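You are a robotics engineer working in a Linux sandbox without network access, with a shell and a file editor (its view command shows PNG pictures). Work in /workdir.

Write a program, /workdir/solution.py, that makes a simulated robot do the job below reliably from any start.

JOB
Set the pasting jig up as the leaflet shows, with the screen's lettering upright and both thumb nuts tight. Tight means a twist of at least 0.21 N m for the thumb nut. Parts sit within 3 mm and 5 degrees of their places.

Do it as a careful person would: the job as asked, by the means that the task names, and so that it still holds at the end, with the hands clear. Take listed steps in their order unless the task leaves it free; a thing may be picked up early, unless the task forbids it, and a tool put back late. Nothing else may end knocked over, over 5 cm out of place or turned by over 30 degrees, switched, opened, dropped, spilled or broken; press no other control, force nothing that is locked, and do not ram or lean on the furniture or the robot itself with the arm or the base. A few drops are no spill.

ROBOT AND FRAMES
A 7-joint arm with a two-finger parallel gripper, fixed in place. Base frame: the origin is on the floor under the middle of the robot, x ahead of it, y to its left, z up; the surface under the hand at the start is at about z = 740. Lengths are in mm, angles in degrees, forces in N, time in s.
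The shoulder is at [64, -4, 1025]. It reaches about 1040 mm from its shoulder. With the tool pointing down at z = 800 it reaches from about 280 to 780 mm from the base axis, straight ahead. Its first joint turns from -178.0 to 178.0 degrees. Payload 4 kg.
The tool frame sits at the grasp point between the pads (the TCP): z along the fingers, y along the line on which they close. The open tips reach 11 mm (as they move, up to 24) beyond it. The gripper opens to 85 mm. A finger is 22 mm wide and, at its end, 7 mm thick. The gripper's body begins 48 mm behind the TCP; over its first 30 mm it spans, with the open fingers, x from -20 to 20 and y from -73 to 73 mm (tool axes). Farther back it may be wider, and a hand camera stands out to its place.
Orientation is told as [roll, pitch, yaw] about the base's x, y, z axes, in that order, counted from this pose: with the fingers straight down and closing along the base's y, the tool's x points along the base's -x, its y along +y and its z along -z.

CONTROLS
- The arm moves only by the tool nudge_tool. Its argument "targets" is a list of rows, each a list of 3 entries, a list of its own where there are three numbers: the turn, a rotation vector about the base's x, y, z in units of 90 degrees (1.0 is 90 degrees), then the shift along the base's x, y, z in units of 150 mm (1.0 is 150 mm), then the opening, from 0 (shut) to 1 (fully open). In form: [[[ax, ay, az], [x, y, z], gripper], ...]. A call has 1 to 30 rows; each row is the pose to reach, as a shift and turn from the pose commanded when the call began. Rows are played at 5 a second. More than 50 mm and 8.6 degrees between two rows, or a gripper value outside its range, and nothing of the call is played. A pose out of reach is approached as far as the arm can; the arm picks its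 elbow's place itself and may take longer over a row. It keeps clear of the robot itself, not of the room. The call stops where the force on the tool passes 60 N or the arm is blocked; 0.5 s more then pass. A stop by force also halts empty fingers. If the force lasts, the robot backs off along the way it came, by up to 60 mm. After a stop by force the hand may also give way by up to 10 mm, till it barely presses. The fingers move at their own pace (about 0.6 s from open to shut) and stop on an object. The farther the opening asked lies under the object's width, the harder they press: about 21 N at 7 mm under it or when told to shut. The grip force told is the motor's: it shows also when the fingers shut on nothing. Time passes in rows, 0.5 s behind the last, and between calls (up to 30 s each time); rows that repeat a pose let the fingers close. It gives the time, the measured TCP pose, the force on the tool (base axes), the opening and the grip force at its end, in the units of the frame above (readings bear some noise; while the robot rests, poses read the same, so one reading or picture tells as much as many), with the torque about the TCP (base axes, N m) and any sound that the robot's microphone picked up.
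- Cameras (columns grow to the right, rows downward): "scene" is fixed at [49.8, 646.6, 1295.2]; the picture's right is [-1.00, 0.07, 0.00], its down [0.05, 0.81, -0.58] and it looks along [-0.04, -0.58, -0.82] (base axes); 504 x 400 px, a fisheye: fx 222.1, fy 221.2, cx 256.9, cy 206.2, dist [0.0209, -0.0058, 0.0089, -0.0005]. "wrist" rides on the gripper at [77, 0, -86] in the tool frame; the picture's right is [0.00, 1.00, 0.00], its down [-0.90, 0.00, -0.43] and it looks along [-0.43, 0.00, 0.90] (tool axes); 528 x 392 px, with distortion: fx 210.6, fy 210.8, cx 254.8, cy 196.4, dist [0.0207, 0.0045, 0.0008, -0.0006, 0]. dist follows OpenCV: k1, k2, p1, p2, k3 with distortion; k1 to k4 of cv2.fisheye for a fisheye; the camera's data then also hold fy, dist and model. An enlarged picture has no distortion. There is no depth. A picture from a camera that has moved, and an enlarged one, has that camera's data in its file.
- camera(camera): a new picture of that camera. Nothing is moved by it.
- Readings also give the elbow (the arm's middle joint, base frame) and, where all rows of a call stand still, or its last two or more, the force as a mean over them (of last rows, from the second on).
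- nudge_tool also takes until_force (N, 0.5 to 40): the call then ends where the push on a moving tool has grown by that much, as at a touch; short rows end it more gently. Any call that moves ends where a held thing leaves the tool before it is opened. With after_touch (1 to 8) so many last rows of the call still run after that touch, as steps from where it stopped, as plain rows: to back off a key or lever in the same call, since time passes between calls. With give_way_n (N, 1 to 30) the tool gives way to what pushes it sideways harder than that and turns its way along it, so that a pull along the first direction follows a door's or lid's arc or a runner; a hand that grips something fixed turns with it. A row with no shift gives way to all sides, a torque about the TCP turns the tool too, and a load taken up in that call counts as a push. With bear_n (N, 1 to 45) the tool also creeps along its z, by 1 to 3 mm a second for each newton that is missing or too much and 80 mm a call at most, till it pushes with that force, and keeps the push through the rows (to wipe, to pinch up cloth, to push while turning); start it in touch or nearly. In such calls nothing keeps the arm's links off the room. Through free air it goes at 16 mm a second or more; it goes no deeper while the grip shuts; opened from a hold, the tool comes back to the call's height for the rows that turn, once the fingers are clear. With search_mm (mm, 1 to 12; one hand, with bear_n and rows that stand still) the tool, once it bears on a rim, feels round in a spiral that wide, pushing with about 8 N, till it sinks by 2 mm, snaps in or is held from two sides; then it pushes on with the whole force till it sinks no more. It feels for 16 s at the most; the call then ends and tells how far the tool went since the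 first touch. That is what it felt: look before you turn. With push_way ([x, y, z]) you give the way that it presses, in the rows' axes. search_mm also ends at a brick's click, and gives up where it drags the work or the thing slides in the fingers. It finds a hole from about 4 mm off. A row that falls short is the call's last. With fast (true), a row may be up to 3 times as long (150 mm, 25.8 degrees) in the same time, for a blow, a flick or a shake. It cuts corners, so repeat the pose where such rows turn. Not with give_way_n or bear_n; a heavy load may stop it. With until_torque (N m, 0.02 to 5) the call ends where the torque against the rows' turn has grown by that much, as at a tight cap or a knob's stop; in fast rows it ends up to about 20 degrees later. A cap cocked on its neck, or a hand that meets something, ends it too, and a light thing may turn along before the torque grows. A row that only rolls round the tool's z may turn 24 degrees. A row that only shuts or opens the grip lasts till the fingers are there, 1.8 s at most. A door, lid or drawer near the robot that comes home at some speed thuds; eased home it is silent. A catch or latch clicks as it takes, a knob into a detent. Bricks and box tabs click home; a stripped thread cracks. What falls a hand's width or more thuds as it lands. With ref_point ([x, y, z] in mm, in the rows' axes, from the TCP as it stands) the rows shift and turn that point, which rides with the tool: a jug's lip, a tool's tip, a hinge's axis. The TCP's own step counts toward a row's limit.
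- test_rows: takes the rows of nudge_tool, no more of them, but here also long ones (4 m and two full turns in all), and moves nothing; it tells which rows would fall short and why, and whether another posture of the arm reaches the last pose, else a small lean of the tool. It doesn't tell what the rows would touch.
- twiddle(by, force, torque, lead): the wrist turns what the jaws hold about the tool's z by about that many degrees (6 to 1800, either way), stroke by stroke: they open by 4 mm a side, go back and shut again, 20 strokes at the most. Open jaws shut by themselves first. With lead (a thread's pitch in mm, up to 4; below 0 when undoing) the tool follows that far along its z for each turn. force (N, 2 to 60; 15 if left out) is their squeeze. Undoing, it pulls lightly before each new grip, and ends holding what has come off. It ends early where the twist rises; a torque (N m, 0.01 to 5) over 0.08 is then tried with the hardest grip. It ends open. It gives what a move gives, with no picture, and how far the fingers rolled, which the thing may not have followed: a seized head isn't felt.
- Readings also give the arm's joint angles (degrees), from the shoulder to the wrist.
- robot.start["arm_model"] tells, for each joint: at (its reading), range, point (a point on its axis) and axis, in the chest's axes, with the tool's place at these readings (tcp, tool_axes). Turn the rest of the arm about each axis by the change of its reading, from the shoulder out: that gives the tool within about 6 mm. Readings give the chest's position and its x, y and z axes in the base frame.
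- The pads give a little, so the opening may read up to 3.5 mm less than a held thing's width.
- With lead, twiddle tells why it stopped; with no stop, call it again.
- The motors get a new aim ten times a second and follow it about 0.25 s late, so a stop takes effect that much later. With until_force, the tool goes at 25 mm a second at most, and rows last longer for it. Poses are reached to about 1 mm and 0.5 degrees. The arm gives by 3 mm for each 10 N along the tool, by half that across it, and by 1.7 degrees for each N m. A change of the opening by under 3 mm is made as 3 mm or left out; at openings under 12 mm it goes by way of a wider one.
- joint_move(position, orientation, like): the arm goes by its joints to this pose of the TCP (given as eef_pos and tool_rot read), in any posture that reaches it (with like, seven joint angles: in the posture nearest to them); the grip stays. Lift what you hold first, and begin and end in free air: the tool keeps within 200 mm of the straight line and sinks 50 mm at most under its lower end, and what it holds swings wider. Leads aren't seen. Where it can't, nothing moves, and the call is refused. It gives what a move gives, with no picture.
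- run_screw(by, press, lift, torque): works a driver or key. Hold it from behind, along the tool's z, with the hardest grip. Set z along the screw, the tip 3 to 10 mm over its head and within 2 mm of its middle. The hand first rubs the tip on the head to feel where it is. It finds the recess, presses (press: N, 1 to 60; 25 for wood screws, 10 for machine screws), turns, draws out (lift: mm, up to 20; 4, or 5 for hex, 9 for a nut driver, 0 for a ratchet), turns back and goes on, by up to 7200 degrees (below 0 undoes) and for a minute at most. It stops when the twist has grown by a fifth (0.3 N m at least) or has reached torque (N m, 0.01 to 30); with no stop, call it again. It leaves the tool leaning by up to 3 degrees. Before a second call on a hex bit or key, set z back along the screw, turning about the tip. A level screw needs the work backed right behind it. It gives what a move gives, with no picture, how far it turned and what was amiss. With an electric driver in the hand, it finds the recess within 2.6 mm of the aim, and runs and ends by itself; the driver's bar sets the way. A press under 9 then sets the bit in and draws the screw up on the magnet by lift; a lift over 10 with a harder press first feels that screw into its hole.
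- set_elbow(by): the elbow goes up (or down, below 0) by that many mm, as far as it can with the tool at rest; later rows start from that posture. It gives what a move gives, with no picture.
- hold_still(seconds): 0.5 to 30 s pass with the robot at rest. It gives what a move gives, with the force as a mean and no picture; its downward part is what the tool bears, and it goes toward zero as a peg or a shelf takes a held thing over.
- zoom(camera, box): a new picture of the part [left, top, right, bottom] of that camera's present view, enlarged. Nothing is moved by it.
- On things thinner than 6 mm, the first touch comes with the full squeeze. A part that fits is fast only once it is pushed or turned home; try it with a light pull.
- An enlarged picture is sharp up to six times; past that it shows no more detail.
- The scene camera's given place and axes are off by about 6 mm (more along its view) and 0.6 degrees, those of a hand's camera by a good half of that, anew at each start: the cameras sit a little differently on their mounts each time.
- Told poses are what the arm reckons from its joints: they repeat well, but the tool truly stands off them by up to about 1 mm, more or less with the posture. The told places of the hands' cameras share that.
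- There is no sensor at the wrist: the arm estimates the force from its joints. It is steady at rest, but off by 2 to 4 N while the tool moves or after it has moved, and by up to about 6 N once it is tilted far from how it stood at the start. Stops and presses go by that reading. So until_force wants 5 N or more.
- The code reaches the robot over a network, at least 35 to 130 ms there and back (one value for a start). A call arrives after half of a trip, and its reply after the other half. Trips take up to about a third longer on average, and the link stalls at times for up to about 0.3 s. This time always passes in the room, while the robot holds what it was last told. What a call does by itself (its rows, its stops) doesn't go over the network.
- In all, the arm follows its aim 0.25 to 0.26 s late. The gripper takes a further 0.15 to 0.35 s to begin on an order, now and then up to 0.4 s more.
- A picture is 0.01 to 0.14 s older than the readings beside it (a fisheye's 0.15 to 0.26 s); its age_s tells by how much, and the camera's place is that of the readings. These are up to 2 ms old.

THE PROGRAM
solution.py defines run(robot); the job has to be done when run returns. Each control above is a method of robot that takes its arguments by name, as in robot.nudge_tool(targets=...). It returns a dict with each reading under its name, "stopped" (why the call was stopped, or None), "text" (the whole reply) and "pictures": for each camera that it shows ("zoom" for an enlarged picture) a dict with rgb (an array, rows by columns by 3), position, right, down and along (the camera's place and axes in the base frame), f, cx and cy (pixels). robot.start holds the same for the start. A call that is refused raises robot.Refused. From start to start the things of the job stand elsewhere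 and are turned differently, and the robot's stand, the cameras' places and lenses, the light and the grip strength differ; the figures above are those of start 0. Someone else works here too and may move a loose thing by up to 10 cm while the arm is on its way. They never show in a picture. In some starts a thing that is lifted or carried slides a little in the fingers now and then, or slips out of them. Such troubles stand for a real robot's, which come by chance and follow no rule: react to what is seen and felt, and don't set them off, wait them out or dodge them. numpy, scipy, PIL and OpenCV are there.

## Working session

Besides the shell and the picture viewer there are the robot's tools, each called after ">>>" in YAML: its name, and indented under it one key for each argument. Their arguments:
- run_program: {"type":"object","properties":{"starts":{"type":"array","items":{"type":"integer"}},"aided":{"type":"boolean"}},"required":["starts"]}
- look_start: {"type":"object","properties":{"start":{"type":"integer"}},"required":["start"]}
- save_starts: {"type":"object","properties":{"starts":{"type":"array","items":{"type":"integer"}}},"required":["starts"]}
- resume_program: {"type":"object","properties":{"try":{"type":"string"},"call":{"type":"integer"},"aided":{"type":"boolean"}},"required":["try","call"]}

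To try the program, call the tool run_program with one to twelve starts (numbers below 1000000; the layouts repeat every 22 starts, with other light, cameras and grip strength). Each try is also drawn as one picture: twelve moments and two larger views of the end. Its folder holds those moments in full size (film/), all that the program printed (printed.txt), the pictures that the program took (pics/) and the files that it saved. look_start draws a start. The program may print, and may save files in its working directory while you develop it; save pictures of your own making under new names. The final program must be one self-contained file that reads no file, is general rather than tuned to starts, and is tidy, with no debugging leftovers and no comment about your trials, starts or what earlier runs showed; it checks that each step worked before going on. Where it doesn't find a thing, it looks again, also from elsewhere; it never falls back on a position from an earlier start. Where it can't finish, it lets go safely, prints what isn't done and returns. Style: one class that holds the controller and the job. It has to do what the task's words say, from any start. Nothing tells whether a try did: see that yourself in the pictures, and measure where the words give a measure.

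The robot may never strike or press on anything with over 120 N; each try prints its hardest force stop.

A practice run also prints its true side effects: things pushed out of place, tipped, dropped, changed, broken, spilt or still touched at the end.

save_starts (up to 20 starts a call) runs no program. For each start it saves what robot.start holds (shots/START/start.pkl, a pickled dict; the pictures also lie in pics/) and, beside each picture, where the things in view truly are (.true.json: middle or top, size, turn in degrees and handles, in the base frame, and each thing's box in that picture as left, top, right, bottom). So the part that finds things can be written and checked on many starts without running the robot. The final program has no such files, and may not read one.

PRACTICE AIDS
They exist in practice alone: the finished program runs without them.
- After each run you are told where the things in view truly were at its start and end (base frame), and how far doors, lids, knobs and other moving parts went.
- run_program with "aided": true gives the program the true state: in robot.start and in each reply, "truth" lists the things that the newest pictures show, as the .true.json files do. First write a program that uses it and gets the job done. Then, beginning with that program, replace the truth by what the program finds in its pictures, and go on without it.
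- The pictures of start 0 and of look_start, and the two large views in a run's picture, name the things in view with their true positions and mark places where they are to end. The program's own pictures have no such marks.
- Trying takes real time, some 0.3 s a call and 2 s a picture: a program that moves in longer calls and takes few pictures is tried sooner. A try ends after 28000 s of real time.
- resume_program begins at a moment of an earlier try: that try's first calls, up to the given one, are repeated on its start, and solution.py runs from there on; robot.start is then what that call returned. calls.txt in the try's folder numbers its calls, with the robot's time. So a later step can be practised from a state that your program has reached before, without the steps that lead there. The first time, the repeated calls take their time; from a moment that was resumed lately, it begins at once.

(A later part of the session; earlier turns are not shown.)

```bash
cd /workdir; python3 -c "
import json,pickle,numpy as np
for i in range(26):
    d=pickle.load(open(f'shots/{i}/start.pkl','rb'))
    t=json.load(open(f'shots/{i}/pics/000_scene.true.json'))['things']
    t2=json.load(open(f'shots/{i}/pics/000_wrist.true.json'))['things']
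    print('==',i,d['eef_pos'],d['joint angles'],len(t),len(t2))
    j=[x for x in t if x['name']=='pasting jig'][0]
    a=np.radians(j['yaw']);R=np.array([[np.cos(a),np.sin(a)],[-np.sin(a),np.cos(a)]])
    for x in sorted(t,key=lambda x:x['name']):
        r=R@(np.array(x['centre'][:2])-j['centre'][:2])
        print('   ',x['name'].ljust(18),x['centre'],x['size'],x['yaw'],x['tilt'],'rel',r.round(),round((x['yaw']-j['yaw']+180)%360-180),'r',round(np.hypot(*x['centre'][:2])),'box' in x, [k for k in x if k not in ('name','centre','size','yaw','tilt','foot_top_z','box')] or '')
" > view/layouts.txt; head -150 view/layouts.txt
```

```text
== 0 [360.6, 352.8, 1020.4] [44.6, 22.7, -7.1, 82.9, 2.8, 74.5, 128.0] 11 11
    framed screen      [470.0, 304.0, 754.0] [139.0, 94.0, 28.0] -91.0 0 rel [ 115. -201.] -91 r 560 True 
    orange squeegee    [608.0, 533.0, 773.0] [70.0, 9.0, 56.0] 7.0 0 rel [253.  28.] 7 r 809 True 
    pasting jig        [355.0, 505.0, 777.0] [260.0, 170.0, 74.0] 0.0 0 rel [0. 0.] 0 r 617 True 
    small chalkboard   [208.0, 318.0, 750.0] [160.0, 115.0, 20.0] 154.0 0 rel [-147. -187.] 154 r 380 True 
    squeegee holder    [608.0, 533.0, 749.0] [90.0, 44.0, 19.0] 7.0 0 rel [253.  28.] 7 r 809 True 
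    stop peg           [93.0, 523.0, 765.0] [16.0, 16.0, 50.0] -34.0 0 rel [-262.   18.] -34 r 531 True 
    stop peg           [194.0, 450.0, 765.0] [16.0, 16.0, 50.0] 38.0 0 rel [-161.  -55.] 38 r 490 True 
    thumb nut          [364.0, 290.0, 748.0] [29.0, 28.0, 16.0] -20.0 0 rel [   9. -215.] -20 r 465 True 
    thumb nut          [601.0, 328.0, 748.0] [29.0, 28.0, 16.0] 107.0 0 rel [ 246. -177.] 107 r 685 True 
    toe clamp          [65.0, 451.0, 761.0] [53.0, 22.0, 42.0] -173.0 0 rel [-290.  -54.] -173 r 456 True 
    toe clamp          [19.0, 393.0, 761.0] [53.0, 22.0, 42.0] 102.0 0 rel [-336. -112.] 102 r 393 True 
== 1 [450.4, -92.4, 1038.3] [18.1, 15.4, 41.3, 93.4, -10.5, 75.2, -155.1] 10 10
    framed screen      [601.0, -75.0, 754.0] [139.0, 94.0, 28.0] -3.0 0 rel [ 123. -182.] 42 r 606 True 
    orange squeegee    [826.0, -31.0, 773.0] [70.0, 9.0, 56.0] -36.0 0 rel [251.   8.] 9 r 827 True 
    pasting jig        [643.0, 141.0, 777.0] [260.0, 170.0, 74.0] -45.0 0 rel [0. 0.] 0 r 658 True 
    small chalkboard   [418.0, 128.0, 750.0] [160.0, 115.0, 20.0] -43.0 0 rel [-150. -168.] 2 r 437 True 
    stop peg           [307.0, 262.0, 765.0] [16.0, 16.0, 50.0] -78.0 0 rel [-323. -152.] -33 r 404 True 
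    stop peg           [476.0, 256.0, 765.0] [16.0, 16.0, 50.0] -140.0 0 rel [-199.  -37.] -95 r 540 True 
    thumb nut          [752.0, -120.0, 748.0] [29.0, 28.0, 16.0] 33.0 0 rel [ 262. -107.] 78 r 762 False 
    thumb nut          [822.0, 73.0, 748.0] [29.0, 28.0, 16.0] -105.0 0 rel [175.  78.] -60 r 825 False 
    toe clamp          [588.0, 373.0, 761.0] [53.0, 22.0, 42.0] -108.0 0 rel [-203.  125.] -63 r 696 True 
    toe clamp          [518.0, 302.0, 761.0] [53.0, 22.0, 42.0] -107.0 0 rel [-202.   25.] -62 r 600 True 
== 2 [483.3, 93.2, 1024.6] [-27.8, 31.8, -65.5, 87.0, 29.2, 79.9, 140.6] 11 11
    framed screen      [507.0, -61.0, 754.0] [139.0, 94.0, 28.0] -179.0 0 rel [ 256. -148.] -89 r 511 True 
    orange squeegee    [684.0, -18.0, 773.0] [70.0, 9.0, 56.0] -86.0 0 rel [213.  29.] 4 r 684 True 
    pasting jig        [655.0, 195.0, 777.0] [260.0, 170.0, 74.0] -90.0 0 rel [0. 0.] 0 r 683 True 
    small chalkboard   [483.0, 359.0, 750.0] [160.0, 115.0, 20.0] 88.0 0 rel [-164. -172.] 178 r 602 True 
    squeegee holder    [684.0, -18.0, 749.0] [90.0, 44.0, 19.0] -86.0 0 rel [213.  29.] 4 r 684 True 
    stop peg           [590.0, 425.0, 765.0] [16.0, 16.0, 50.0] 29.0 0 rel [-230.  -65.] 119 r 727 True 
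    stop peg           [495.0, 210.0, 765.0] [16.0, 16.0, 50.0] 118.0 0 rel [ -15. -160.] -152 r 538 True 
    thumb nut          [749.0, -52.0, 748.0] [29.0, 28.0, 16.0] -8.0 0 rel [247.  94.] 82 r 751 True 
    thumb nut          [610.0, 21.0, 748.0] [29.0, 28.0, 16.0] -101.0 0 rel [174. -45.] -11 r 610 True 
    toe clamp          [480.0, 116.0, 761.0] [53.0, 22.0, 42.0] -122.0 0 rel [  79. -175.] -32 r 494 True 
    toe clamp          [671.0, 466.0, 761.0] [53.0, 22.0, 42.0] 73.0 0 rel [-271.   16.] 163 r 817 True 
== 3 [485.3, -83.0, 1027.6] [17.3, 20.6, 40.5, 89.0, -13.6, 75.4, -155.2] 11 11
    framed screen      [578.0, -11.0, 754.0] [139.0, 94.0, 28.0] -41.0 0 rel [-147.  190.] -179 r 578 True 
    orange squeegee    [812.0, 43.0, 773.0] [70.0, 9.0, 56.0] -44.0 0 rel [-284.   -7.] 178 r 813 True 
    pasting jig        [596.0, 228.0, 777.0] [260.0, 170.0, 74.0] 138.0 0 rel [0. 0.] 0 r 638 True 
    small chalkboard   [381.0, 143.0, 750.0] [160.0, 115.0, 20.0] -34.0 0 rel [103. 207.] -172 r 407 True 
    squeegee holder    [812.0, 43.0, 749.0] [90.0, 44.0, 19.0] -44.0 0 rel [-284.   -7.] 178 r 813 True 
    stop peg           [346.0, 345.0, 765.0] [16.0, 16.0, 50.0] 69.0 0 rel [264.  80.] -69 r 489 True 
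    stop peg           [493.0, 444.0, 765.0] [16.0, 16.0, 50.0] -80.0 0 rel [221. -92.] 142 r 663 True 
    thumb nut          [661.0, -94.0, 748.0] [29.0, 28.0, 16.0] 43.0 0 rel [-264.  196.] -95 r 668 True 
    thumb nut          [794.0, -31.0, 748.0] [29.0, 28.0, 16.0] 111.0 0 rel [-320.   60.] -27 r 795 True 
    toe clamp          [409.0, 294.0, 761.0] [53.0, 22.0, 42.0] -138.0 0 rel [183.  76.] 84 r 504 True 
    toe clamp          [463.0, 37.0, 761.0] [53.0, 22.0, 42.0] 0.0 0 rel [-29. 231.] -138 r 464 True 
== 4 [349.0, 299.4, 1059.4] [43.5, 15.0, -3.2, 86.5, 0.8, 78.5, 133.3] 9 9
    framed screen      [679.0, 320.0, 754.0] [139.0, 94.0, 28.0] 13.0 0 rel [ 224. -185.] 13 r 751 True 
    orange squeegee    [679.0, 478.0, 773.0] [70.0, 9.0, 56.0] -1.0 0 rel [224. -27.] -1 r 830 True 
    pasting jig        [455.0, 505.0, 777.0] [260.0, 170.0, 74.0] 0.0 0 rel [0. 0.] 0 r 680 True 
    small chalkboard   [341.0, 332.0, 750.0] [160.0, 115.0, 20.0] -1.0 0 rel [-114. -173.] -1 r 476 True 
    stop peg           [254.0, 443.0, 765.0] [16.0, 16.0, 50.0] -156.0 0 rel [-201.  -62.] -156 r 511 True 
    stop peg           [112.0, 545.0, 765.0] [16.0, 16.0, 50.0] -128.0 0 rel [-343.   40.] -128 r 556 True 
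    thumb nut          [524.0, 390.0, 748.0] [29.0, 28.0, 16.0] -166.0 0 rel [  69. -115.] -166 r 653 False 
    toe clamp          [148.0, 452.0, 761.0] [53.0, 22.0, 42.0] -137.0 0 rel [-307.  -53.] -137 r 476 True 
    toe clamp          [207.0, 336.0, 761.0] [53.0, 22.0, 42.0] 148.0 0 rel [-248. -169.] 148 r 395 True 
== 5 [434.3, 152.3, 1078.1] [-20.3, 23.1, -62.9, 84.5, 20.6, 84.7, 137.4] 8 8
    framed screen      [423.0, 415.0, 754.0] [139.0, 94.0, 28.0] -22.0 0 rel [  68. -190.] -22 r 593 True 
    orange squeegee    [606.0, 614.0, 773.0] [70.0, 9.0, 56.0] 20.0 0 rel [251.   9.] 20 r 863 True 
    pasting jig        [355.0, 605.0, 777.0] [260.0, 170.0, 74.0] 0.0 0 rel [0. 0.] 0 r 701 True 
    small chalkboard   [234.0, 421.0, 750.0] [160.0, 115.0, 20.0] 2.0 0 rel [-121. -184.] 2 r 482 True 
    thumb nut          [606.0, 398.0, 748.0] [29.0, 28.0, 16.0] -79.0 0 rel [ 251. -207.] -79 r 725 True 
    thumb nut          [567.0, 518.0, 748.0] [29.0, 28.0, 16.0] -8.0 0 rel [212. -87.] -8 r 768 True 
    toe clamp          [23.0, 692.0, 761.0] [53.0, 22.0, 42.0] 78.0 0 rel [-332.   87.] 78 r 692 True 
    toe clamp          [97.0, 437.0, 761.0] [53.0, 22.0, 42.0] -135.0 0 rel [-258. -168.] -135 r 448 True 
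== 6 [276.7, 366.5, 1073.5] [58.4, 15.9, -1.1, 82.6, 0.3, 81.5, 120.4] 10 10
    framed screen      [590.0, 429.0, 754.0] [139.0, 94.0, 28.0] 92.0 0 rel [ 185. -176.] 92 r 729 True 
    orange squeegee    [649.0, 685.0, 773.0] [70.0, 9.0, 56.0] 0.0 0 rel [244.  80.] 0 r 944 True 
    pasting jig        [405.0, 605.0, 777.0] [260.0, 170.0, 74.0] 0.0 0 rel [0. 0.] 0 r 728 True 
    small chalkboard   [290.0, 431.0, 750.0] [160.0, 115.0, 20.0] -2.0 0 rel [-115. -174.] -2 r 519 True 
    stop peg           [151.0, 593.0, 765.0] [16.0, 16.0, 50.0] -46.0 0 rel [-254.  -12.] -46 r 612 True 
    stop peg           [234.0, 631.0, 765.0] [16.0, 16.0, 50.0] -134.0 0 rel [-171.   26.] -134 r 673 True 
    thumb nut          [689.0, 564.0, 748.0] [29.0, 28.0, 16.0] 16.0 0 rel [284. -41.] 16 r 890 True 
    thumb nut          [443.0, 419.0, 748.0] [29.0, 28.0, 16.0] -162.0 0 rel [  38. -186.] -162 r 610 True 
    toe clamp          [71.0, 567.0, 761.0] [53.0, 22.0, 42.0] -91.0 0 rel [-334.  -38.] -91 r 571 True 
    toe clamp          [221.0, 561.0, 761.0] [53.0, 22.0, 42.0] -44.0 0 rel [-184.  -44.] -44 r 603 True 
== 7 [-74.0, 415.3, 1094.2] [89.6, 19.1, -26.5, 76.6, 8.4, 86.2, 64.5] 12 12
    framed screen      [567.0, 359.0, 754.0] [139.0, 94.0, 28.0] -164.0 0 rel [ 212. -196.] -164 r 671 True 
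    orange squeegee    [600.0, 629.0, 773.0] [70.0, 9.0, 56.0] 32.0 0 rel [245.  74.] 32 r 869 True 
    pasting jig        [355.0, 555.0, 777.0] [260.0, 170.0, 74.0] 0.0 0 rel [0. 0.] 0 r 659 True 
    small chalkboard   [211.0, 391.0, 750.0] [160.0, 115.0, 20.0] -1.0 0 rel [-144. -164.] -1 r 444 True 
    spacer strip       [-290.0, 565.0, 756.0] [168.0, 8.0, 8.0] 0.0 0 rel [-645.   10.] 0 r 635 True 
    spacer strip       [-290.0, 604.0, 756.0] [168.0, 8.0, 8.0] 0.0 0 rel [-645.   49.] 0 r 670 True 
    stop peg           [57.0, 585.0, 765.0] [16.0, 16.0, 50.0] -168.0 0 rel [-298.   30.] -168 r 588 True 
    stop peg           [171.0, 596.0, 765.0] [16.0, 16.0, 50.0] -162.0 0 rel [-184.   41.] -162 r 620 True 
    thumb nut          [343.0, 334.0, 748.0] [29.0, 28.0, 16.0] -147.0 0 rel [ -12. -221.] -147 r 479 False 
    thumb nut          [597.0, 525.0, 748.0] [29.0, 28.0, 16.0] -73.0 0 rel [242. -30.] -73 r 795 False 
    toe clamp          [427.0, 399.0, 761.0] [53.0, 22.0, 42.0] 3.0 0 rel [  72. -156.] 3 r 584 True 
    toe clamp          [24.0, 508.0, 761.0] [53.0, 22.0, 42.0] 80.0 0 rel [-331.  -47.] 80 r 509 True 
== 8 [114.4, 449.7, 1056.7] [84.5, 19.9, 2.2, 80.1, -0.8, 80.1, 97.7] 10 10
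    framed screen      [387.0, 411.0, 754.0] [139.0, 94.0, 28.0] -138.0 0 rel [  82. -194.] -138 r 565 True 
    orange squeegee    [516.0, 593.0, 773.0] [70.0, 9.0, 56.0] 14.0 0 rel [211. -12.] 14 r 786 True 
    pasting jig        [305.0, 605.0, 777.0] [260.0, 170.0, 74.0] 0.0 0 rel [0. 0.] 0 r 678 True 
    small chalkboard   [119.0, 410.0, 750.0] [160.0, 115.0, 20.0] -175.0 0 rel [-186. -195.] -175 r 427 True 
    stop peg           [114.0, 567.0, 765.0] [16.0, 16.0, 50.0] 8.0 0 rel [-191.  -38.] 8 r 578 True 
    stop peg           [138.0, 661.0, 765.0] [16.0, 16.0, 50.0] -18.0 0 rel [-167.   56.] -18 r 675 True 
    thumb nut          [562.0, 410.0, 748.0] [29.0, 28.0, 16.0] 87.0 0 rel [ 257. -195.] 87 r 696 True 
    thumb nut          [525.0, 514.0, 748.0] [29.0, 28.0, 16.0] -174.0 0 rel [220. -91.] -174 r 735 True 
    toe clamp          [-7.0, 658.0, 761.0] [53.0, 22.0, 42.0] -90.0 0 rel [-312.   53.] -90 r 658 True 
    toe clamp          [71.0, 676.0, 761.0] [53.0, 22.0, 42.0] -14.0 0 rel [-234.   71.] -14 r 680 True 
== 9 [2.0, 459.8, 995.6] [96.2, 23.5, -1.2, 86.2, 0.5, 70.3, 82.4] 16 16
    framed screen      [578.0, 344.0, 754.0] [139.0, 94.0, 28.0] -96.0 0 rel [-205.  186.] 82 r 673 True 
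    orange squeegee    [653.0, 579.0, 773.0] [70.0, 9.0, 56.0] -19.0 0 rel [-288.  -46.] 159 r 873 True 
    pasting jig        [367.0, 523.0, 777.0] [260.0, 170.0, 74.0] -178.0 0 rel [0. 0.] 0 r 639 True 
    small chalkboard   [352.0, 308.0, 750.0] [160.0, 115.0, 20.0] -15.0 0 rel [ 22. 214.] 163 r 468 True 
    spacer strip       [-240.0, 515.0, 756.0] [168.0, 8.0, 8.0] 0.0 0 rel [607. -13.] 178 r 568 True 
    spacer strip       [-240.0, 554.0, 756.0] [168.0, 8.0, 8.0] 0.0 0 rel [606. -52.] 178 r 604 True 
    spacer strip       [-240.0, 593.0, 756.0] [168.0, 8.0, 8.0] 0.0 0 rel [604. -91.] 178 r 640 True 
    spacer strip       [-240.0, 632.0, 756.0] [168.0, 8.0, 8.0] 0.0 0 rel [ 603. -130.] 178 r 676 True 
    stop peg           [57.0, 554.0, 765.0] [16.0, 16.0, 50.0] -87.0 0 rel [309. -42.] 91 r 557 True 
    stop peg           [162.0, 567.0, 765.0] [16.0, 16.0, 50.0] 91.0 0 rel [203. -51.] -91 r 590 True 
    strip rest         [-240.0, 593.0, 746.0] [110.0, 180.0, 12.0] 0.0 0 rel [604. -91.] 178 r 640 True 
    thumb nut          [688.0, 280.0, 748.0] [29.0, 28.0, 16.0] 151.0 0 rel [-312.  254.] -31 r 743 True 
    thumb nut          [586.0, 492.0, 748.0] [29.0, 28.0, 16.0] -76.0 0 rel [-218.   39.] 102 r 765 True 
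    toe clamp          [174.0, 375.0, 761.0] [53.0, 22.0, 42.0] -55.0 0 rel [198. 141.] 123 r 413 True 
    toe clamp          [146.0, 471.0, 761.0] [53.0, 22.0, 42.0] 109.0 0 rel [223.  44.] -73 r 493 True 
    white star         [-170.0, 745.0, 773.0] [42.0, 8.0, 52.0] 0.0 0 rel [ 529. -241.] 178 r 764 True 
== 10 [150.5, 435.0, 1036.9] [76.9, 19.3, -1.7, 84.7, 0.6, 76.0, 101.3] 10 10
    framed screen      [448.0, 373.0, 754.0] [139.0, 94.0, 28.0] -157.0 0 rel [  93. -182.] -157 r 583 True 
    orange squeegee    [555.0, 517.0, 773.0] [70.0, 9.0, 56.0] 0.0 0 rel [200. -38.] 0 r 758 True 
    pasting jig        [355.0, 555.0, 777.0] [260.0, 170.0, 74.0] 0.0 0 rel [0. 0.] 0 r 659 True 
    small chalkboard   [220.0, 368.0, 750.0] [160.0, 115.0, 20.0] 8.0 0 rel [-135. -187.] 8 r 429 True 
    stop peg           [194.0, 603.0, 765.0] [16.0, 16.0, 50.0] 142.0 0 rel [-161.   48.] 142 r 633 False 
    stop peg           [29.0, 527.0, 765.0] [16.0, 16.0, 50.0] 138.0 0 rel [-326.  -28.] 138 r 528 False 
    thumb nut          [634.0, 574.0, 748.0] [29.0, 28.0, 16.0] -51.0 0 rel [279.  19.] -51 r 855 False 
    thumb nut          [589.0, 426.0, 748.0] [29.0, 28.0, 16.0] -42.0 0 rel [ 234. -129.] -42 r 727 False 
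    toe clamp          [13.0, 704.0, 761.0] [53.0, 22.0, 42.0] 1.0 0 rel [-342.  149.] 1 r 704 False 
    toe clamp          [86.0, 570.0, 761.0] [53.0, 22.0, 42.0] 76.0 0 rel [-269.   15.] 76 r 576 True 
== 11 [459.5, 222.7, 1001.4] [7.4, 26.0, -32.9, 85.9, 14.5, 72.4, 138.0] 11 11
    framed screen      [579.0, 327.0, 754.0] [139.0, 94.0, 28.0] -7.0 0 rel [ 174. -178.] -7 r 665 True 
    orange squeegee    [620.0, 520.0, 773.0] [70.0, 9.0, 56.0] 11.0 0 rel [215.  15.] 11 r 809 True 
    pasting jig        [405.0, 505.0, 777.0] [260.0, 170.0, 74.0] 0.0 0 rel [0. 0.] 0 r 647 True 
    small chalkboard   [280.0, 324.0, 750.0] [160.0, 115.0, 20.0] 3.0 0 rel [-125. -181.] 3 r 428 True 
    squeegee holder    [620.0, 520.0, 749.0] [90.0, 44.0, 19.0] 11.0 0 rel [215.  15.] 11 r 809 True 
    stop peg           [240.0, 506.0, 765.0] [16.0, 16.0, 50.0] 129.0 0 rel [-165.    1.] 129 r 560 True 
    stop peg           [180.0, 716.0, 765.0] [16.0, 16.0, 50.0] -11.0 0 rel [-225.  211.] -11 r 738 True 
    thumb nut          [599.0, 445.0, 748.0] [29.0, 28.0, 16.0] 153.0 0 rel [194. -60.] 153 r 746 True 
    thumb nut          [457.0, 287.0, 748.0] [29.0, 28.0, 16.0] -21.0 0 rel [  52. -218.] -21 r 540 True 
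    toe clamp          [114.0, 335.0, 761.0] [53.0, 22.0, 42.0] -112.0 0 rel [-291. -170.] -112 r 354 True 
    toe clamp          [335.0, 629.0, 761.0] [53.0, 22.0, 42.0] -160.0 0 rel [-70. 124.] -160 r 713 True 
== 12 [334.1, -316.2, 1066.2] [-49.1, 15.0, 0.2, 85.2, -0.1, 79.8, -130.7] 10 10
    framed screen      [267.0, -606.0, 754.0] [139.0, 94.0, 28.0] 112.0 0 rel [ 201. -188.] -158 r 662 True 
    orange squeegee    [544.0, -658.0, 773.0] [70.0, 9.0, 56.0] -72.0 0 rel [253.  89.] 18 r 854 True 
    pasting jig        [455.0, -405.0, 777.0] [260.0, 170.0, 74.0] -90.0 0 rel [0. 0.] 0 r 609 True 
    small chalkboard   [273.0, -314.0, 750.0] [160.0, 115.0, 20.0] -94.0 0 rel [ -91. -182.] -4 r 416 True 
    stop peg           [523.0, -235.0, 765.0] [16.0, 16.0, 50.0] 40.0 0 rel [-170.   68.] 130 r 573 True 
    stop peg           [566.0, -231.0, 765.0] [16.0, 16.0, 50.0] 56.0 0 rel [-174.  111.] 146 r 611 True 
    thumb nut          [571.0, -458.0, 748.0] [29.0, 28.0, 16.0] 70.0 0 rel [ 53. 116.] 160 r 732 True 
    thumb nut          [551.0, -572.0, 748.0] [29.0, 28.0, 16.0] 124.0 0 rel [167.  96.] -146 r 794 True 
```

```bash
cd /workdir; tail -n +151 view/layouts.txt | grep -v -e spacer -e 'white star' -e 'strip rest' | cut -c1-130 | sed 's/\[[0-9.]*, [0-9.]*, [0-9.]*\] \(-\?[0-9.]*\) 0 rel/\1 rel/' | head -170
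```

```text
    toe clamp          [408.0, -93.0, 761.0] -33.0 rel [-312.  -47.] 57 r 418 True 
    toe clamp          [292.0, -135.0, 761.0] 85.0 rel [-270. -163.] 175 r 322 True 
== 13 [453.4, 298.6, 1035.7] [30.2, 26.7, -11.3, 74.2, 5.1, 79.6, 138.8] 10 10
    framed screen      [477.0, 375.0, 754.0] 22.0 rel [-152.  183.] -159 r 607 True 
    orange squeegee    [523.0, 622.0, 773.0] 1.0 rel [-202.  -63.] -180 r 813 True 
    pasting jig        [322.0, 555.0, 777.0] -179.0 rel [0. 0.] 0 r 642 True 
    small chalkboard   [220.0, 355.0, 750.0] 176.0 rel [105. 198.] -5 r 418 True 
    squeegee holder    [523.0, 622.0, 749.0] 1.0 rel [-202.  -63.] -180 r 813 True 
    stop peg           [18.0, 654.0, 765.0] 119.0 rel [ 302. -104.] -62 r 654 True 
    thumb nut          [613.0, 479.0, 748.0] 93.0 rel [-290.   81.] -88 r 778 True 
    thumb nut          [506.0, 557.0, 748.0] 170.0 rel [-184.    1.] -11 r 753 True 
    toe clamp          [111.0, 501.0, 761.0] -122.0 rel [212.  50.] 57 r 513 True 
    toe clamp          [92.0, 751.0, 761.0] 47.0 rel [ 227. -200.] -134 r 757 True 
== 14 [426.0, 173.2, 1094.3] [2.9, 14.9, -29.8, 82.3, 7.4, 84.7, 147.4] 10 10
    framed screen      [544.0, 344.0, 754.0] 7.0 rel [ 139. -161.] 7 r 644 True 
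    orange squeegee    [618.0, 578.0, 773.0] -2.0 rel [213.  73.] -2 r 846 True 
    pasting jig        [405.0, 505.0, 777.0] 0.0 rel [0. 0.] 0 r 647 True 
    small chalkboard   [234.0, 324.0, 750.0] 8.0 rel [-171. -181.] 8 r 400 True 
    stop peg           [233.0, 502.0, 765.0] -51.0 rel [-172.   -3.] -51 r 553 True 
    stop peg           [60.0, 570.0, 765.0] 167.0 rel [-345.   65.] 167 r 573 True 
    thumb nut          [625.0, 445.0, 748.0] -129.0 rel [220. -60.] -129 r 767 True 
    thumb nut          [363.0, 373.0, 748.0] -174.0 rel [ -42. -132.] -174 r 520 True 
    toe clamp          [167.0, 556.0, 761.0] -87.0 rel [-238.   51.] -87 r 581 True 
    toe clamp          [212.0, 456.0, 761.0] -166.0 rel [-193.  -49.] -166 r 503 True 
== 15 [444.5, 117.0, 1097.9] [-28.1, 25.1, -69.8, 81.6, 23.4, 89.3, 139.9] 8 8
    framed screen      [454.0, 371.0, 754.0] 5.0 rel [  99. -184.] 5 r 586 True 
    orange squeegee    [583.0, 695.0, 773.0] 38.0 rel [228. 140.] 38 r 907 True 
    pasting jig        [355.0, 555.0, 777.0] 0.0 rel [0. 0.] 0 r 659 True 
    small chalkboard   [229.0, 370.0, 750.0] -2.0 rel [-126. -185.] -2 r 435 True 
    thumb nut          [575.0, 360.0, 748.0] -134.0 rel [ 220. -195.] -134 r 678 False 
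    thumb nut          [572.0, 432.0, 748.0] 8.0 rel [ 217. -123.] 8 r 717 False 
    toe clamp          [1.0, 608.0, 761.0] 58.0 rel [-354.   53.] 58 r 608 True 
    toe clamp          [68.0, 509.0, 761.0] 76.0 rel [-287.  -46.] 76 r 514 True 
== 16 [4.7, 445.2, 1067.2] [92.1, 19.4, -7.0, 79.0, 2.3, 81.7, 81.0] 16 16
    framed screen      [587.0, 319.0, 754.0] -12.0 rel [ 132. -186.] -12 r 668 True 
    orange squeegee    [672.0, 482.0, 773.0] -1.0 rel [217. -23.] -1 r 827 True 
    pasting jig        [455.0, 505.0, 777.0] 0.0 rel [0. 0.] 0 r 680 True 
    small chalkboard   [314.0, 335.0, 750.0] -3.0 rel [-141. -170.] -3 r 459 True 
    stop peg           [117.0, 397.0, 765.0] 70.0 rel [-338. -108.] 70 r 414 True 
    stop peg           [219.0, 541.0, 765.0] 21.0 rel [-236.   36.] 21 r 584 True 
    thumb nut          [440.0, 298.0, 748.0] -59.0 rel [ -15. -207.] -59 r 531 True 
    thumb nut          [656.0, 555.0, 748.0] 153.0 rel [201.  50.] 153 r 859 False 
    toe clamp          [235.0, 741.0, 761.0] 66.0 rel [-220.  236.] 66 r 777 True 
    toe clamp          [174.0, 410.0, 761.0] -15.0 rel [-281.  -95.] -15 r 445 True 
== 17 [-17.8, 375.8, 1069.0] [90.5, 11.0, -13.6, 90.4, 2.7, 79.0, 75.6] 11 11
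    framed screen      [488.0, 374.0, 754.0] 29.0 rel [  83. -181.] 29 r 615 True 
    orange squeegee    [622.0, 554.0, 773.0] 8.0 rel [217.  -1.] 8 r 833 True 
    pasting jig        [405.0, 555.0, 777.0] 0.0 rel [0. 0.] 0 r 687 True 
    small chalkboard   [270.0, 368.0, 750.0] 0.0 rel [-135. -187.] 0 r 456 True 
    stop peg           [204.0, 600.0, 765.0] 64.0 rel [-201.   45.] 64 r 634 True 
    thumb nut          [672.0, 360.0, 748.0] 160.0 rel [ 267. -195.] 160 r 762 True 
    thumb nut          [625.0, 768.0, 748.0] 164.0 rel [220. 213.] 164 r 990 True 
    toe clamp          [57.0, 423.0, 761.0] -129.0 rel [-348. -132.] -129 r 427 True 
    toe clamp          [99.0, 567.0, 761.0] -56.0 rel [-306.   12.] -56 r 576 True 
== 18 [407.6, -212.5, 1098.8] [-5.8, 13.8, 34.2, 82.9, -7.8, 85.7, -140.2] 11 11
    framed screen      [282.0, -636.0, 754.0] -132.0 rel [ 231. -173.] -42 r 696 True 
    leaflet            [728.0, -313.0, 873.0] -86.0 rel [-92. 273.] 4 r 792 True 
    orange squeegee    [554.0, -641.0, 773.0] -70.0 rel [236.  99.] 20 r 847 True 
    pasting jig        [455.0, -405.0, 777.0] -90.0 rel [0. 0.] 0 r 609 True 
    small chalkboard   [279.0, -282.0, 750.0] -83.0 rel [-123. -176.] 7 r 397 True 
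    stop peg           [579.0, -156.0, 765.0] -96.0 rel [-249.  124.] -6 r 600 False 
    stop peg           [270.0, -399.0, 765.0] -160.0 rel [  -6. -185.] -70 r 482 True 
    thumb nut          [445.0, -616.0, 748.0] -47.0 rel [211. -10.] 43 r 760 True 
    thumb nut          [302.0, -476.0, 748.0] 61.0 rel [  71. -153.] 151 r 564 True 
    toe clamp          [427.0, -171.0, 761.0] -119.0 rel [-234.  -28.] -29 r 460 True 
    toe clamp          [524.0, -204.0, 761.0] 81.0 rel [-201.   69.] 171 r 562 True 
== 19 [445.9, 110.8, 1093.1] [-29.1, 24.9, -69.3, 82.4, 23.2, 88.4, 141.1] 11 11
    framed screen      [444.0, -47.0, 754.0] 88.0 rel [ 192. -161.] 178 r 446 True 
    orange squeegee    [651.0, -62.0, 773.0] -73.0 rel [207.  46.] 17 r 654 True 
    pasting jig        [605.0, 145.0, 777.0] -90.0 rel [0. 0.] 0 r 622 True 
    small chalkboard   [414.0, 320.0, 750.0] -86.0 rel [-175. -191.] 4 r 523 True 
    squeegee holder    [651.0, -62.0, 749.0] -73.0 rel [207.  46.] 17 r 654 True 
    stop peg           [683.0, 363.0, 765.0] 140.0 rel [-218.   78.] -130 r 773 False 
    stop peg           [719.0, 427.0, 765.0] -120.0 rel [-282.  114.] -30 r 836 False 
    thumb nut          [719.0, -130.0, 748.0] -103.0 rel [275. 114.] -13 r 731 True 
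    thumb nut          [544.0, -108.0, 748.0] 24.0 rel [253. -61.] 114 r 555 True 
    toe clamp          [530.0, 413.0, 761.0] 26.0 rel [-268.  -75.] 116 r 672 True 
    toe clamp          [602.0, 439.0, 761.0] 126.0 rel [-294.   -3.] -144 r 745 True 
== 20 [510.8, 166.8, 1013.2] [-4.4, 30.5, -40.9, 79.4, 19.9, 77.3, 143.1] 8 8
    framed screen      [542.0, 329.0, 754.0] -96.0 rel [ 187. -176.] -96 r 634 True 
    orange squeegee    [568.0, 536.0, 773.0] -6.0 rel [213.  31.] -6 r 781 True 
    pasting jig        [355.0, 505.0, 777.0] 0.0 rel [0. 0.] 0 r 617 True 
    small chalkboard   [288.0, 326.0, 750.0] 14.0 rel [ -67. -179.] 14 r 435 True 
    stop peg           [156.0, 434.0, 765.0] -38.0 rel [-199.  -71.] -38 r 461 True 
    thumb nut          [543.0, 458.0, 748.0] 46.0 rel [188. -47.] 46 r 710 True 
    toe clamp          [101.0, 435.0, 761.0] 97.0 rel [-254.  -70.] 97 r 447 True 
    toe clamp          [151.0, 610.0, 761.0] 161.0 rel [-204.  105.] 161 r 628 True 
== 21 [104.7, 447.9, 999.8] [81.4, 21.7, -3.9, 88.3, 1.6, 70.1, 94.4] 10 10
    framed screen      [483.0, 109.0, 754.0] -39.0 rel [ 209. -187.] 6 r 495 True 
    orange squeegee    [568.0, 200.0, 773.0] -15.0 rel [205. -62.] 30 r 602 True 
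    pasting jig        [467.0, 389.0, 777.0] -45.0 rel [0. 0.] 0 r 608 True 
    small chalkboard   [239.0, 366.0, 750.0] -48.0 rel [-145. -177.] -3 r 437 True 
    stop peg           [339.0, 632.0, 765.0] -1.0 rel [-262.   81.] 44 r 717 True 
    stop peg           [560.0, 506.0, 765.0] 159.0 rel [-17. 148.] -156 r 755 True 
    thumb nut          [697.0, 236.0, 748.0] 89.0 rel [271.  54.] 134 r 736 True 
    thumb nut          [287.0, 234.0, 748.0] -98.0 rel [ -18. -237.] -53 r 370 True 
    toe clamp          [220.0, 626.0, 761.0] -108.0 rel [-342.   -7.] -63 r 664 True 
    toe clamp          [338.0, 553.0, 761.0] 158.0 rel [-207.   25.] -157 r 648 True 
== 22 [141.4, 348.6, 1097.7] [76.6, 6.2, -0.1, 90.4, 0.0, 83.4, 103.3] 10 10
    framed screen      [470.0, 304.0, 754.0] -91.0 rel [ 115. -201.] -91 r 560 True 
    orange squeegee    [608.0, 533.0, 773.0] 7.0 rel [253.  28.] 7 r 809 True 
    pasting jig        [355.0, 505.0, 777.0] 0.0 rel [0. 0.] 0 r 617 True 
    small chalkboard   [208.0, 318.0, 750.0] 154.0 rel [-147. -187.] 154 r 380 True 
    stop peg           [93.0, 523.0, 765.0] -34.0 rel [-262.   18.] -34 r 531 True 
    stop peg           [194.0, 450.0, 765.0] 38.0 rel [-161.  -55.] 38 r 490 True 
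    thumb nut          [364.0, 290.0, 748.0] -20.0 rel [   9. -215.] -20 r 465 True 
    thumb nut          [601.0, 328.0, 748.0] 107.0 rel [ 246. -177.] 107 r 685 True 
    toe clamp          [65.0, 451.0, 761.0] -173.0 rel [-290.  -54.] -173 r 456 True 
    toe clamp          [19.0, 393.0, 761.0] 102.0 rel [-336. -112.] 102 r 393 True 
== 23 [460.4, 153.7, 1041.1] [-12.5, 24.3, -50.0, 85.7, 18.8, 78.7, 141.3] 10 10
    framed screen      [601.0, -75.0, 754.0] -3.0 rel [ 123. -182.] 42 r 606 True 
    orange squeegee    [826.0, -31.0, 773.0] -36.0 rel [251.   8.] 9 r 827 True 
    pasting jig        [643.0, 141.0, 777.0] -45.0 rel [0. 0.] 0 r 658 True 
    small chalkboard   [418.0, 128.0, 750.0] -43.0 rel [-150. -168.] 2 r 437 True 
    stop peg           [307.0, 262.0, 765.0] -78.0 rel [-323. -152.] -33 r 404 True 
    stop peg           [476.0, 256.0, 765.0] -140.0 rel [-199.  -37.] -95 r 540 True 
    thumb nut          [752.0, -120.0, 748.0] 33.0 rel [ 262. -107.] 78 r 762 True 
    thumb nut          [822.0, 73.0, 748.0] -105.0 rel [175.  78.] -60 r 825 False 
    toe clamp          [588.0, 373.0, 761.0] -108.0 rel [-203.  125.] -63 r 696 True 
    toe clamp          [518.0, 302.0, 761.0] -107.0 rel [-202.   25.] -62 r 600 True 
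== 24 [317.9, 363.7, 1060.8] [52.5, 19.0, -2.8, 80.7, 1.0, 80.4, 124.7] 10 10
    framed screen      [507.0, -61.0, 754.0] -179.0 rel [ 256. -148.] -89 r 511 True 
    orange squeegee    [684.0, -18.0, 773.0] -86.0 rel [213.  29.] 4 r 684 True 
    pasting jig        [655.0, 195.0, 777.0] -90.0 rel [0. 0.] 0 r 683 True 
    small chalkboard   [483.0, 359.0, 750.0] 88.0 rel [-164. -172.] 178 r 602 True 
    stop peg           [590.0, 425.0, 765.0] 29.0 rel [-230.  -65.] 119 r 727 True 
    stop peg           [495.0, 210.0, 765.0] 118.0 rel [ -15. -160.] -152 r 538 True 
    thumb nut          [749.0, -52.0, 748.0] -8.0 rel [247.  94.] 82 r 751 True 
    thumb nut          [610.0, 21.0, 748.0] -101.0 rel [174. -45.] -11 r 610 True 
    toe clamp          [480.0, 116.0, 761.0] -122.0 rel [  79. -175.] -32 r 494 True 
    toe clamp          [671.0, 466.0, 761.0] 73.0 rel [-271.   16.] 163 r 817 True 
== 25 [435.4, 148.3, 1040.2] [-20.2, 24.0, -60.7, 90.2, 21.2, 78.2, 137.4] 10 10
    framed screen      [578.0, -11.0, 754.0] -41.0 rel [-147.  190.] -179 r 578 True 
    orange squeegee    [812.0, 43.0, 773.0] -44.0 rel [-284.   -7.] 178 r 813 True 
    pasting jig        [596.0, 228.0, 777.0] 138.0 rel [0. 0.] 0 r 638 True 
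    small chalkboard   [381.0, 143.0, 750.0] -34.0 rel [103. 207.] -172 r 407 True 
    stop peg           [346.0, 345.0, 765.0] 69.0 rel [264.  80.] -69 r 489 True 
    stop peg           [493.0, 444.0, 765.0] -80.0 rel [221. -92.] 142 r 663 True 
    thumb nut          [661.0, -94.0, 748.0] 43.0 rel [-264.  196.] -95 r 668 True 
    thumb nut          [794.0, -31.0, 748.0] 111.0 rel [-320.   60.] -27 r 795 True 
    toe clamp          [409.0, 294.0, 761.0] -138.0 rel [183.  76.] 84 r 504 True 
    toe clamp          [463.0, 37.0, 761.0] 0.0 rel [-29. 231.] -138 r 464 True 
```

```bash
cd /workdir; cat > solution.py <<'EOF'
import numpy as np
def run(robot):
    r = robot.zoom(camera="scene", box=[20, 230, 220, 400])
    print(r['text'])
    print({k:(v if k!='rgb' else v.shape) for k,v in r['pictures']['zoom'].items()})
    r = robot.zoom(camera="scene", box=[30, 230, 130, 310])
    r = robot.zoom(camera="scene", box=[110, 230, 210, 310])
    r = robot.zoom(camera="scene", box=[30, 310, 130, 390])
    r = robot.zoom(camera="scene", box=[110, 310, 210, 390])
    print([a for a in dir(robot) if not a.startswith('_')])
EOF
```

```text
(no output)
```

>>> run_program:
  starts: [2]

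```text
start 2: the program ran to its end; ended at 0 s after 5 calls; force stops 0; side effects: none; picture: runs/004_start2/film.png
truly, at the start (base frame, mm): pasting jig middle [655.0, 195.0, 777.0], turned -90.0 degrees; small chalkboard middle [483.0, 359.0, 750.0], turned 88.0 degrees; framed screen middle [507.0, -61.0, 754.0], turned -179.0 degrees; toe clamp middle [480.0, 116.0, 761.0], turned -122.0 degrees; stop peg middle [590.0, 425.0, 765.0], turned 29.0 degrees; toe clamp middle [671.0, 466.0, 761.0], turned 73.0 degrees; stop peg middle [495.0, 210.0, 765.0], turned 118.0 degrees; orange squeegee middle [684.0, -18.0, 773.0], turned -86.0 degrees; thumb nut middle [749.0, -52.0, 748.0], turned -8.0 degrees; thumb nut middle [610.0, 21.0, 748.0], turned -101.0 degrees; squeegee holder middle [684.0, -18.0, 749.0], turned -86.0 degrees
truly, at the end (base frame, mm): pasting jig middle [655.0, 195.0, 777.0], turned -90.0 degrees; small chalkboard middle [483.0, 359.0, 750.0], turned 88.0 degrees; framed screen middle [507.0, -61.0, 754.0], turned -179.0 degrees; toe clamp middle [480.0, 116.0, 761.0], turned -122.0 degrees; stop peg middle [590.0, 425.0, 765.0], turned 29.0 degrees; toe clamp middle [671.0, 466.0, 761.0], turned 73.0 degrees; stop peg middle [495.0, 210.0, 765.0], turned 118.0 degrees; orange squeegee middle [684.0, -18.0, 773.0], turned -86.0 degrees; thumb nut middle [749.0, -52.0, 748.0], turned -8.0 degrees; thumb nut middle [610.0, 21.0, 748.0], turned -101.0 degrees; squeegee holder middle [684.0, -18.0, 749.0], turned -86.0 degrees
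1.11 times; it has an f, cx and cy of its own
{'position': array([ 402.4,  495. , 1298.2]), 'right': array([-0.9013, -0.4331,  0.    ]), 'down': array([-0.1367,  0.2845, -0.9489]), 'along': array([ 0.411 , -0.8553, -0.3157]), 'f': 247.6, 'cx': 530.8, 'cy': -27.1, 'age_s': 0.167, 'rgb': (504, 504, 3)}
['Refused', 'start']
```

```bash
cd /workdir; ls -R runs/004_start2; cat runs/004_start2/calls.txt; cd runs/004_start2/pics; python3 -c "
import cv2,glob,numpy as np
fs=sorted(glob.glob('*zoom*.png'));print(fs)
ims=[cv2.imread(f) for f in fs]
print([i.shape for i in ims])
cv2.imwrite('/workdir/view/z.png',np.vstack([np.hstack(ims[1:3]),np.hstack(ims[3:5])]))
"
```

```text
runs/004_start2:
calls.txt
film
film.png
pics
printed.txt
solution.py

runs/004_start2/film:
00_0s.png
01_0s.png
02_0s.png
03_0s.png
04_0s.png
05_0s.png
06_0s.png
07_0s.png
08_0s.png
09_0s.png
10_0s.png
11_0s.png

runs/004_start2/pics:
000_scene.json
000_scene.png
000_wrist.json
000_wrist.png
001_zoom.json
001_zoom.png
002_zoom.json
002_zoom.png
003_zoom.json
003_zoom.png
004_zoom.json
004_zoom.png
005_zoom.json
005_zoom.png
1 0.0 s zoom
2 0.1 s zoom
3 0.2 s zoom
4 0.2 s zoom
5 0.3 s zoom
['001_zoom.png', '002_zoom.png', '003_zoom.png', '004_zoom.png', '005_zoom.png']
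[(504, 504, 3), (504, 504, 3), (504, 504, 3), (504, 504, 3), (504, 504, 3)]
```

View /workdir/view/z.png

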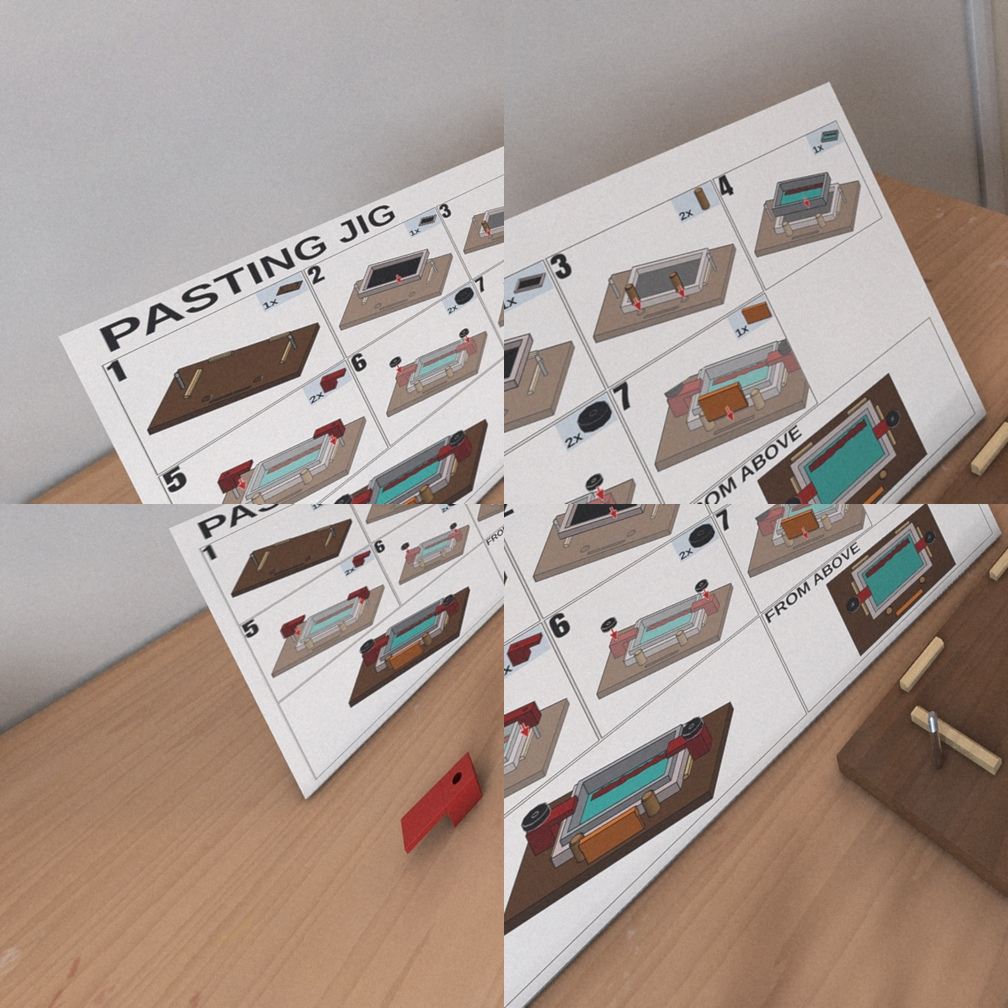

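View /workdir/runs/004_start2/film.png

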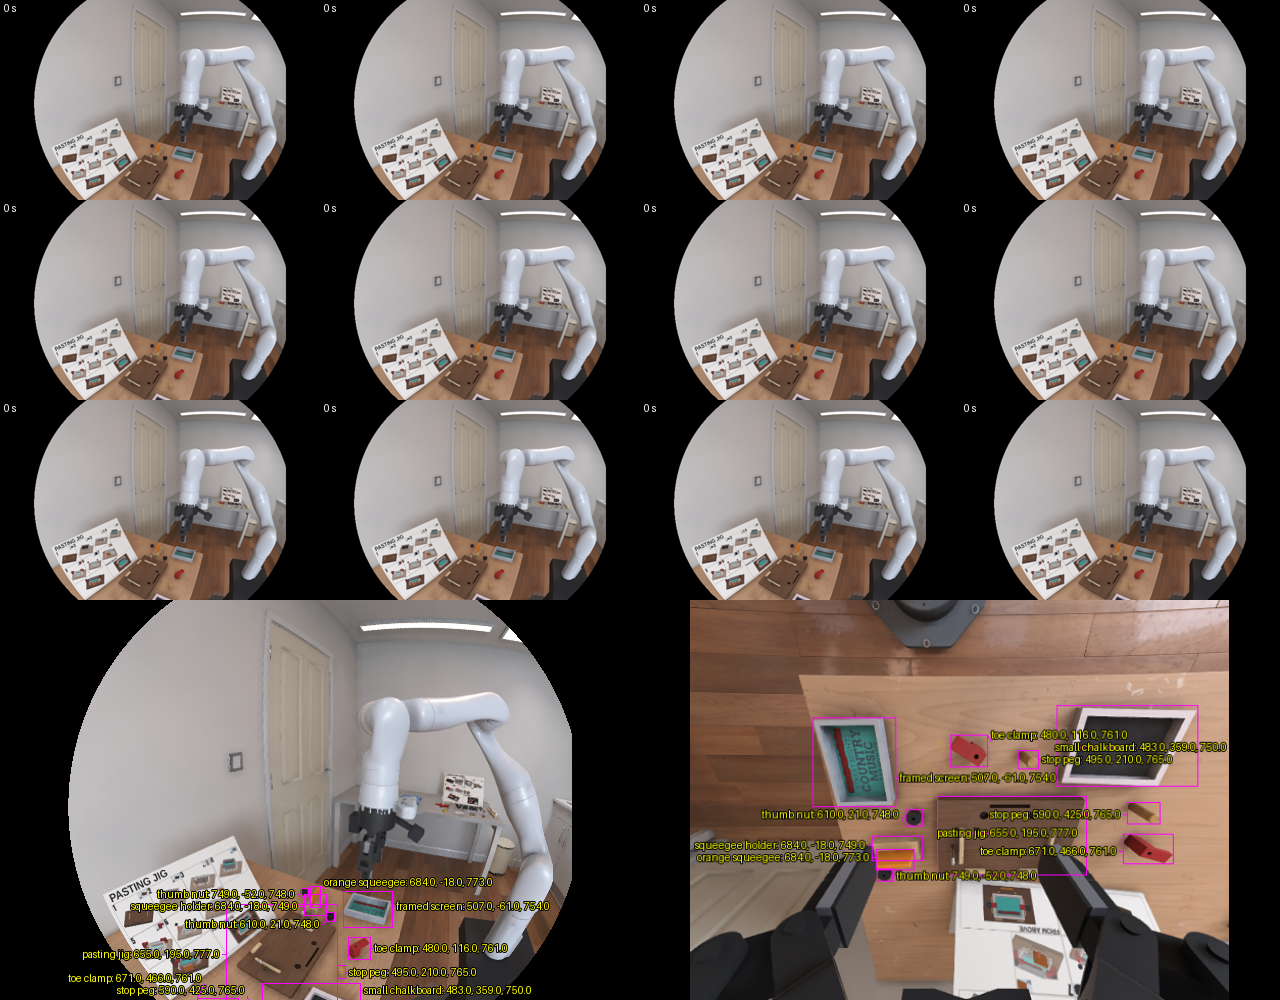

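```bash
mkdir -p /workdir/dev; cd /workdir; cat > dev/lib0.py <<'EOF'
import numpy as np, time
from scipy.spatial.transform import Rotation as Rot
R0 = np.diag([-1.0, 1.0, -1.0])
def Rz(a): return Rot.from_euler('z', a, degrees=True).as_matrix()
def down(yaw, pitch=0.0):
    return Rz(yaw) @ Rot.from_euler('y', pitch, degrees=True).as_matrix() @ R0
class Arm:
    def __init__(s, robot):
        s.robot = robot; s.take(robot.start); s.p = s.pos.copy(); s.R = s.rot.copy(); s.g = min(1, robot.start['gripper_width']/85)
    def take(s, r):
        s.last = r; s.pos = np.array(r['eef_pos'], float)
        s.rot = Rot.from_euler('xyz', r['tool_rot'], degrees=True).as_matrix() @ R0
        return r
    def say(s, tag):
        r = s.last
        print(tag, 't', r['t'], r['eef_pos'], r['tool_rot'], 'F', r['ft_force'], 'T', r['wrist_torque'], 'w', r['gripper_width'], r['finger_force'], 'j', r['joint angles'], r['stopped'])
    def go(s, p=None, R=None, g=None, step=40, dstep=8, hold=0, **kw):
        p = s.p if p is None else np.array(p, float); R = s.R if R is None else R
        g = s.g if g is None else g
        while True:
            d = p - s.p; w = Rot.from_matrix(R @ s.R.T).as_rotvec(degrees=True)
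            n = max(1, int(np.ceil(np.linalg.norm(d)/step)), int(np.ceil(np.linalg.norm(w)/dstep)))
            m = min(n, 30 - hold)
            rows = [[list(w*k/n/90), list(d*k/n/150), g] for k in range(1, m+1)]
            if m == n: rows += [rows[-1]]*hold
            r = s.take(s.robot.nudge_tool(targets=rows, **kw)); s.g = g
            if r['stopped']:
                s.p = s.pos.copy(); s.R = s.rot.copy(); return r
            s.p = s.p + d*m/n; s.R = Rot.from_rotvec(w*m/n, degrees=True).as_matrix() @ s.R
            if m == n: return r
    def look_at(s, target, yaw, elev, dist):
        R = down(yaw, -(90 - elev - 25.55))
        al = R @ np.array([-0.4314, 0, 0.9021])
        c = np.array(target) - al*dist
        return s.go(c - R @ np.array([77, 0, -86.]), R)
    def zoom(s, k=2, cx=255, cy=196):
        w = 264/k; h = 196/k
        return s.robot.zoom(camera='wrist', box=[cx-w, cy-h, cx+w, cy+h])
EOF
cat dev/lib0.py > solution.py; cat >> solution.py <<'EOF'
def run(robot):
    a = Arm(robot)
    t0=time.time()
    r = a.look_at([928, 290, 873], 0, 30, 380); a.say('leaf'); print(r['text'], list(r['pictures']), time.time()-t0)
    a.zoom(1.5)
    for cy in (110,170,230):
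        for cx in (180,255,330):
            z=a.zoom(5.5,cx,cy)
    print(z['text'], z['pictures']['zoom']['rgb'].shape)
    a.go([560,195,1000], down(0))
    r = a.look_at([655,195,760], 0, 80, 300); a.say('jig')
    a.zoom(2)
    r = a.look_at([655,195,760], 0, 45, 300); a.say('jig')
    a.zoom(2)
EOF
```

```text
(no output)
```

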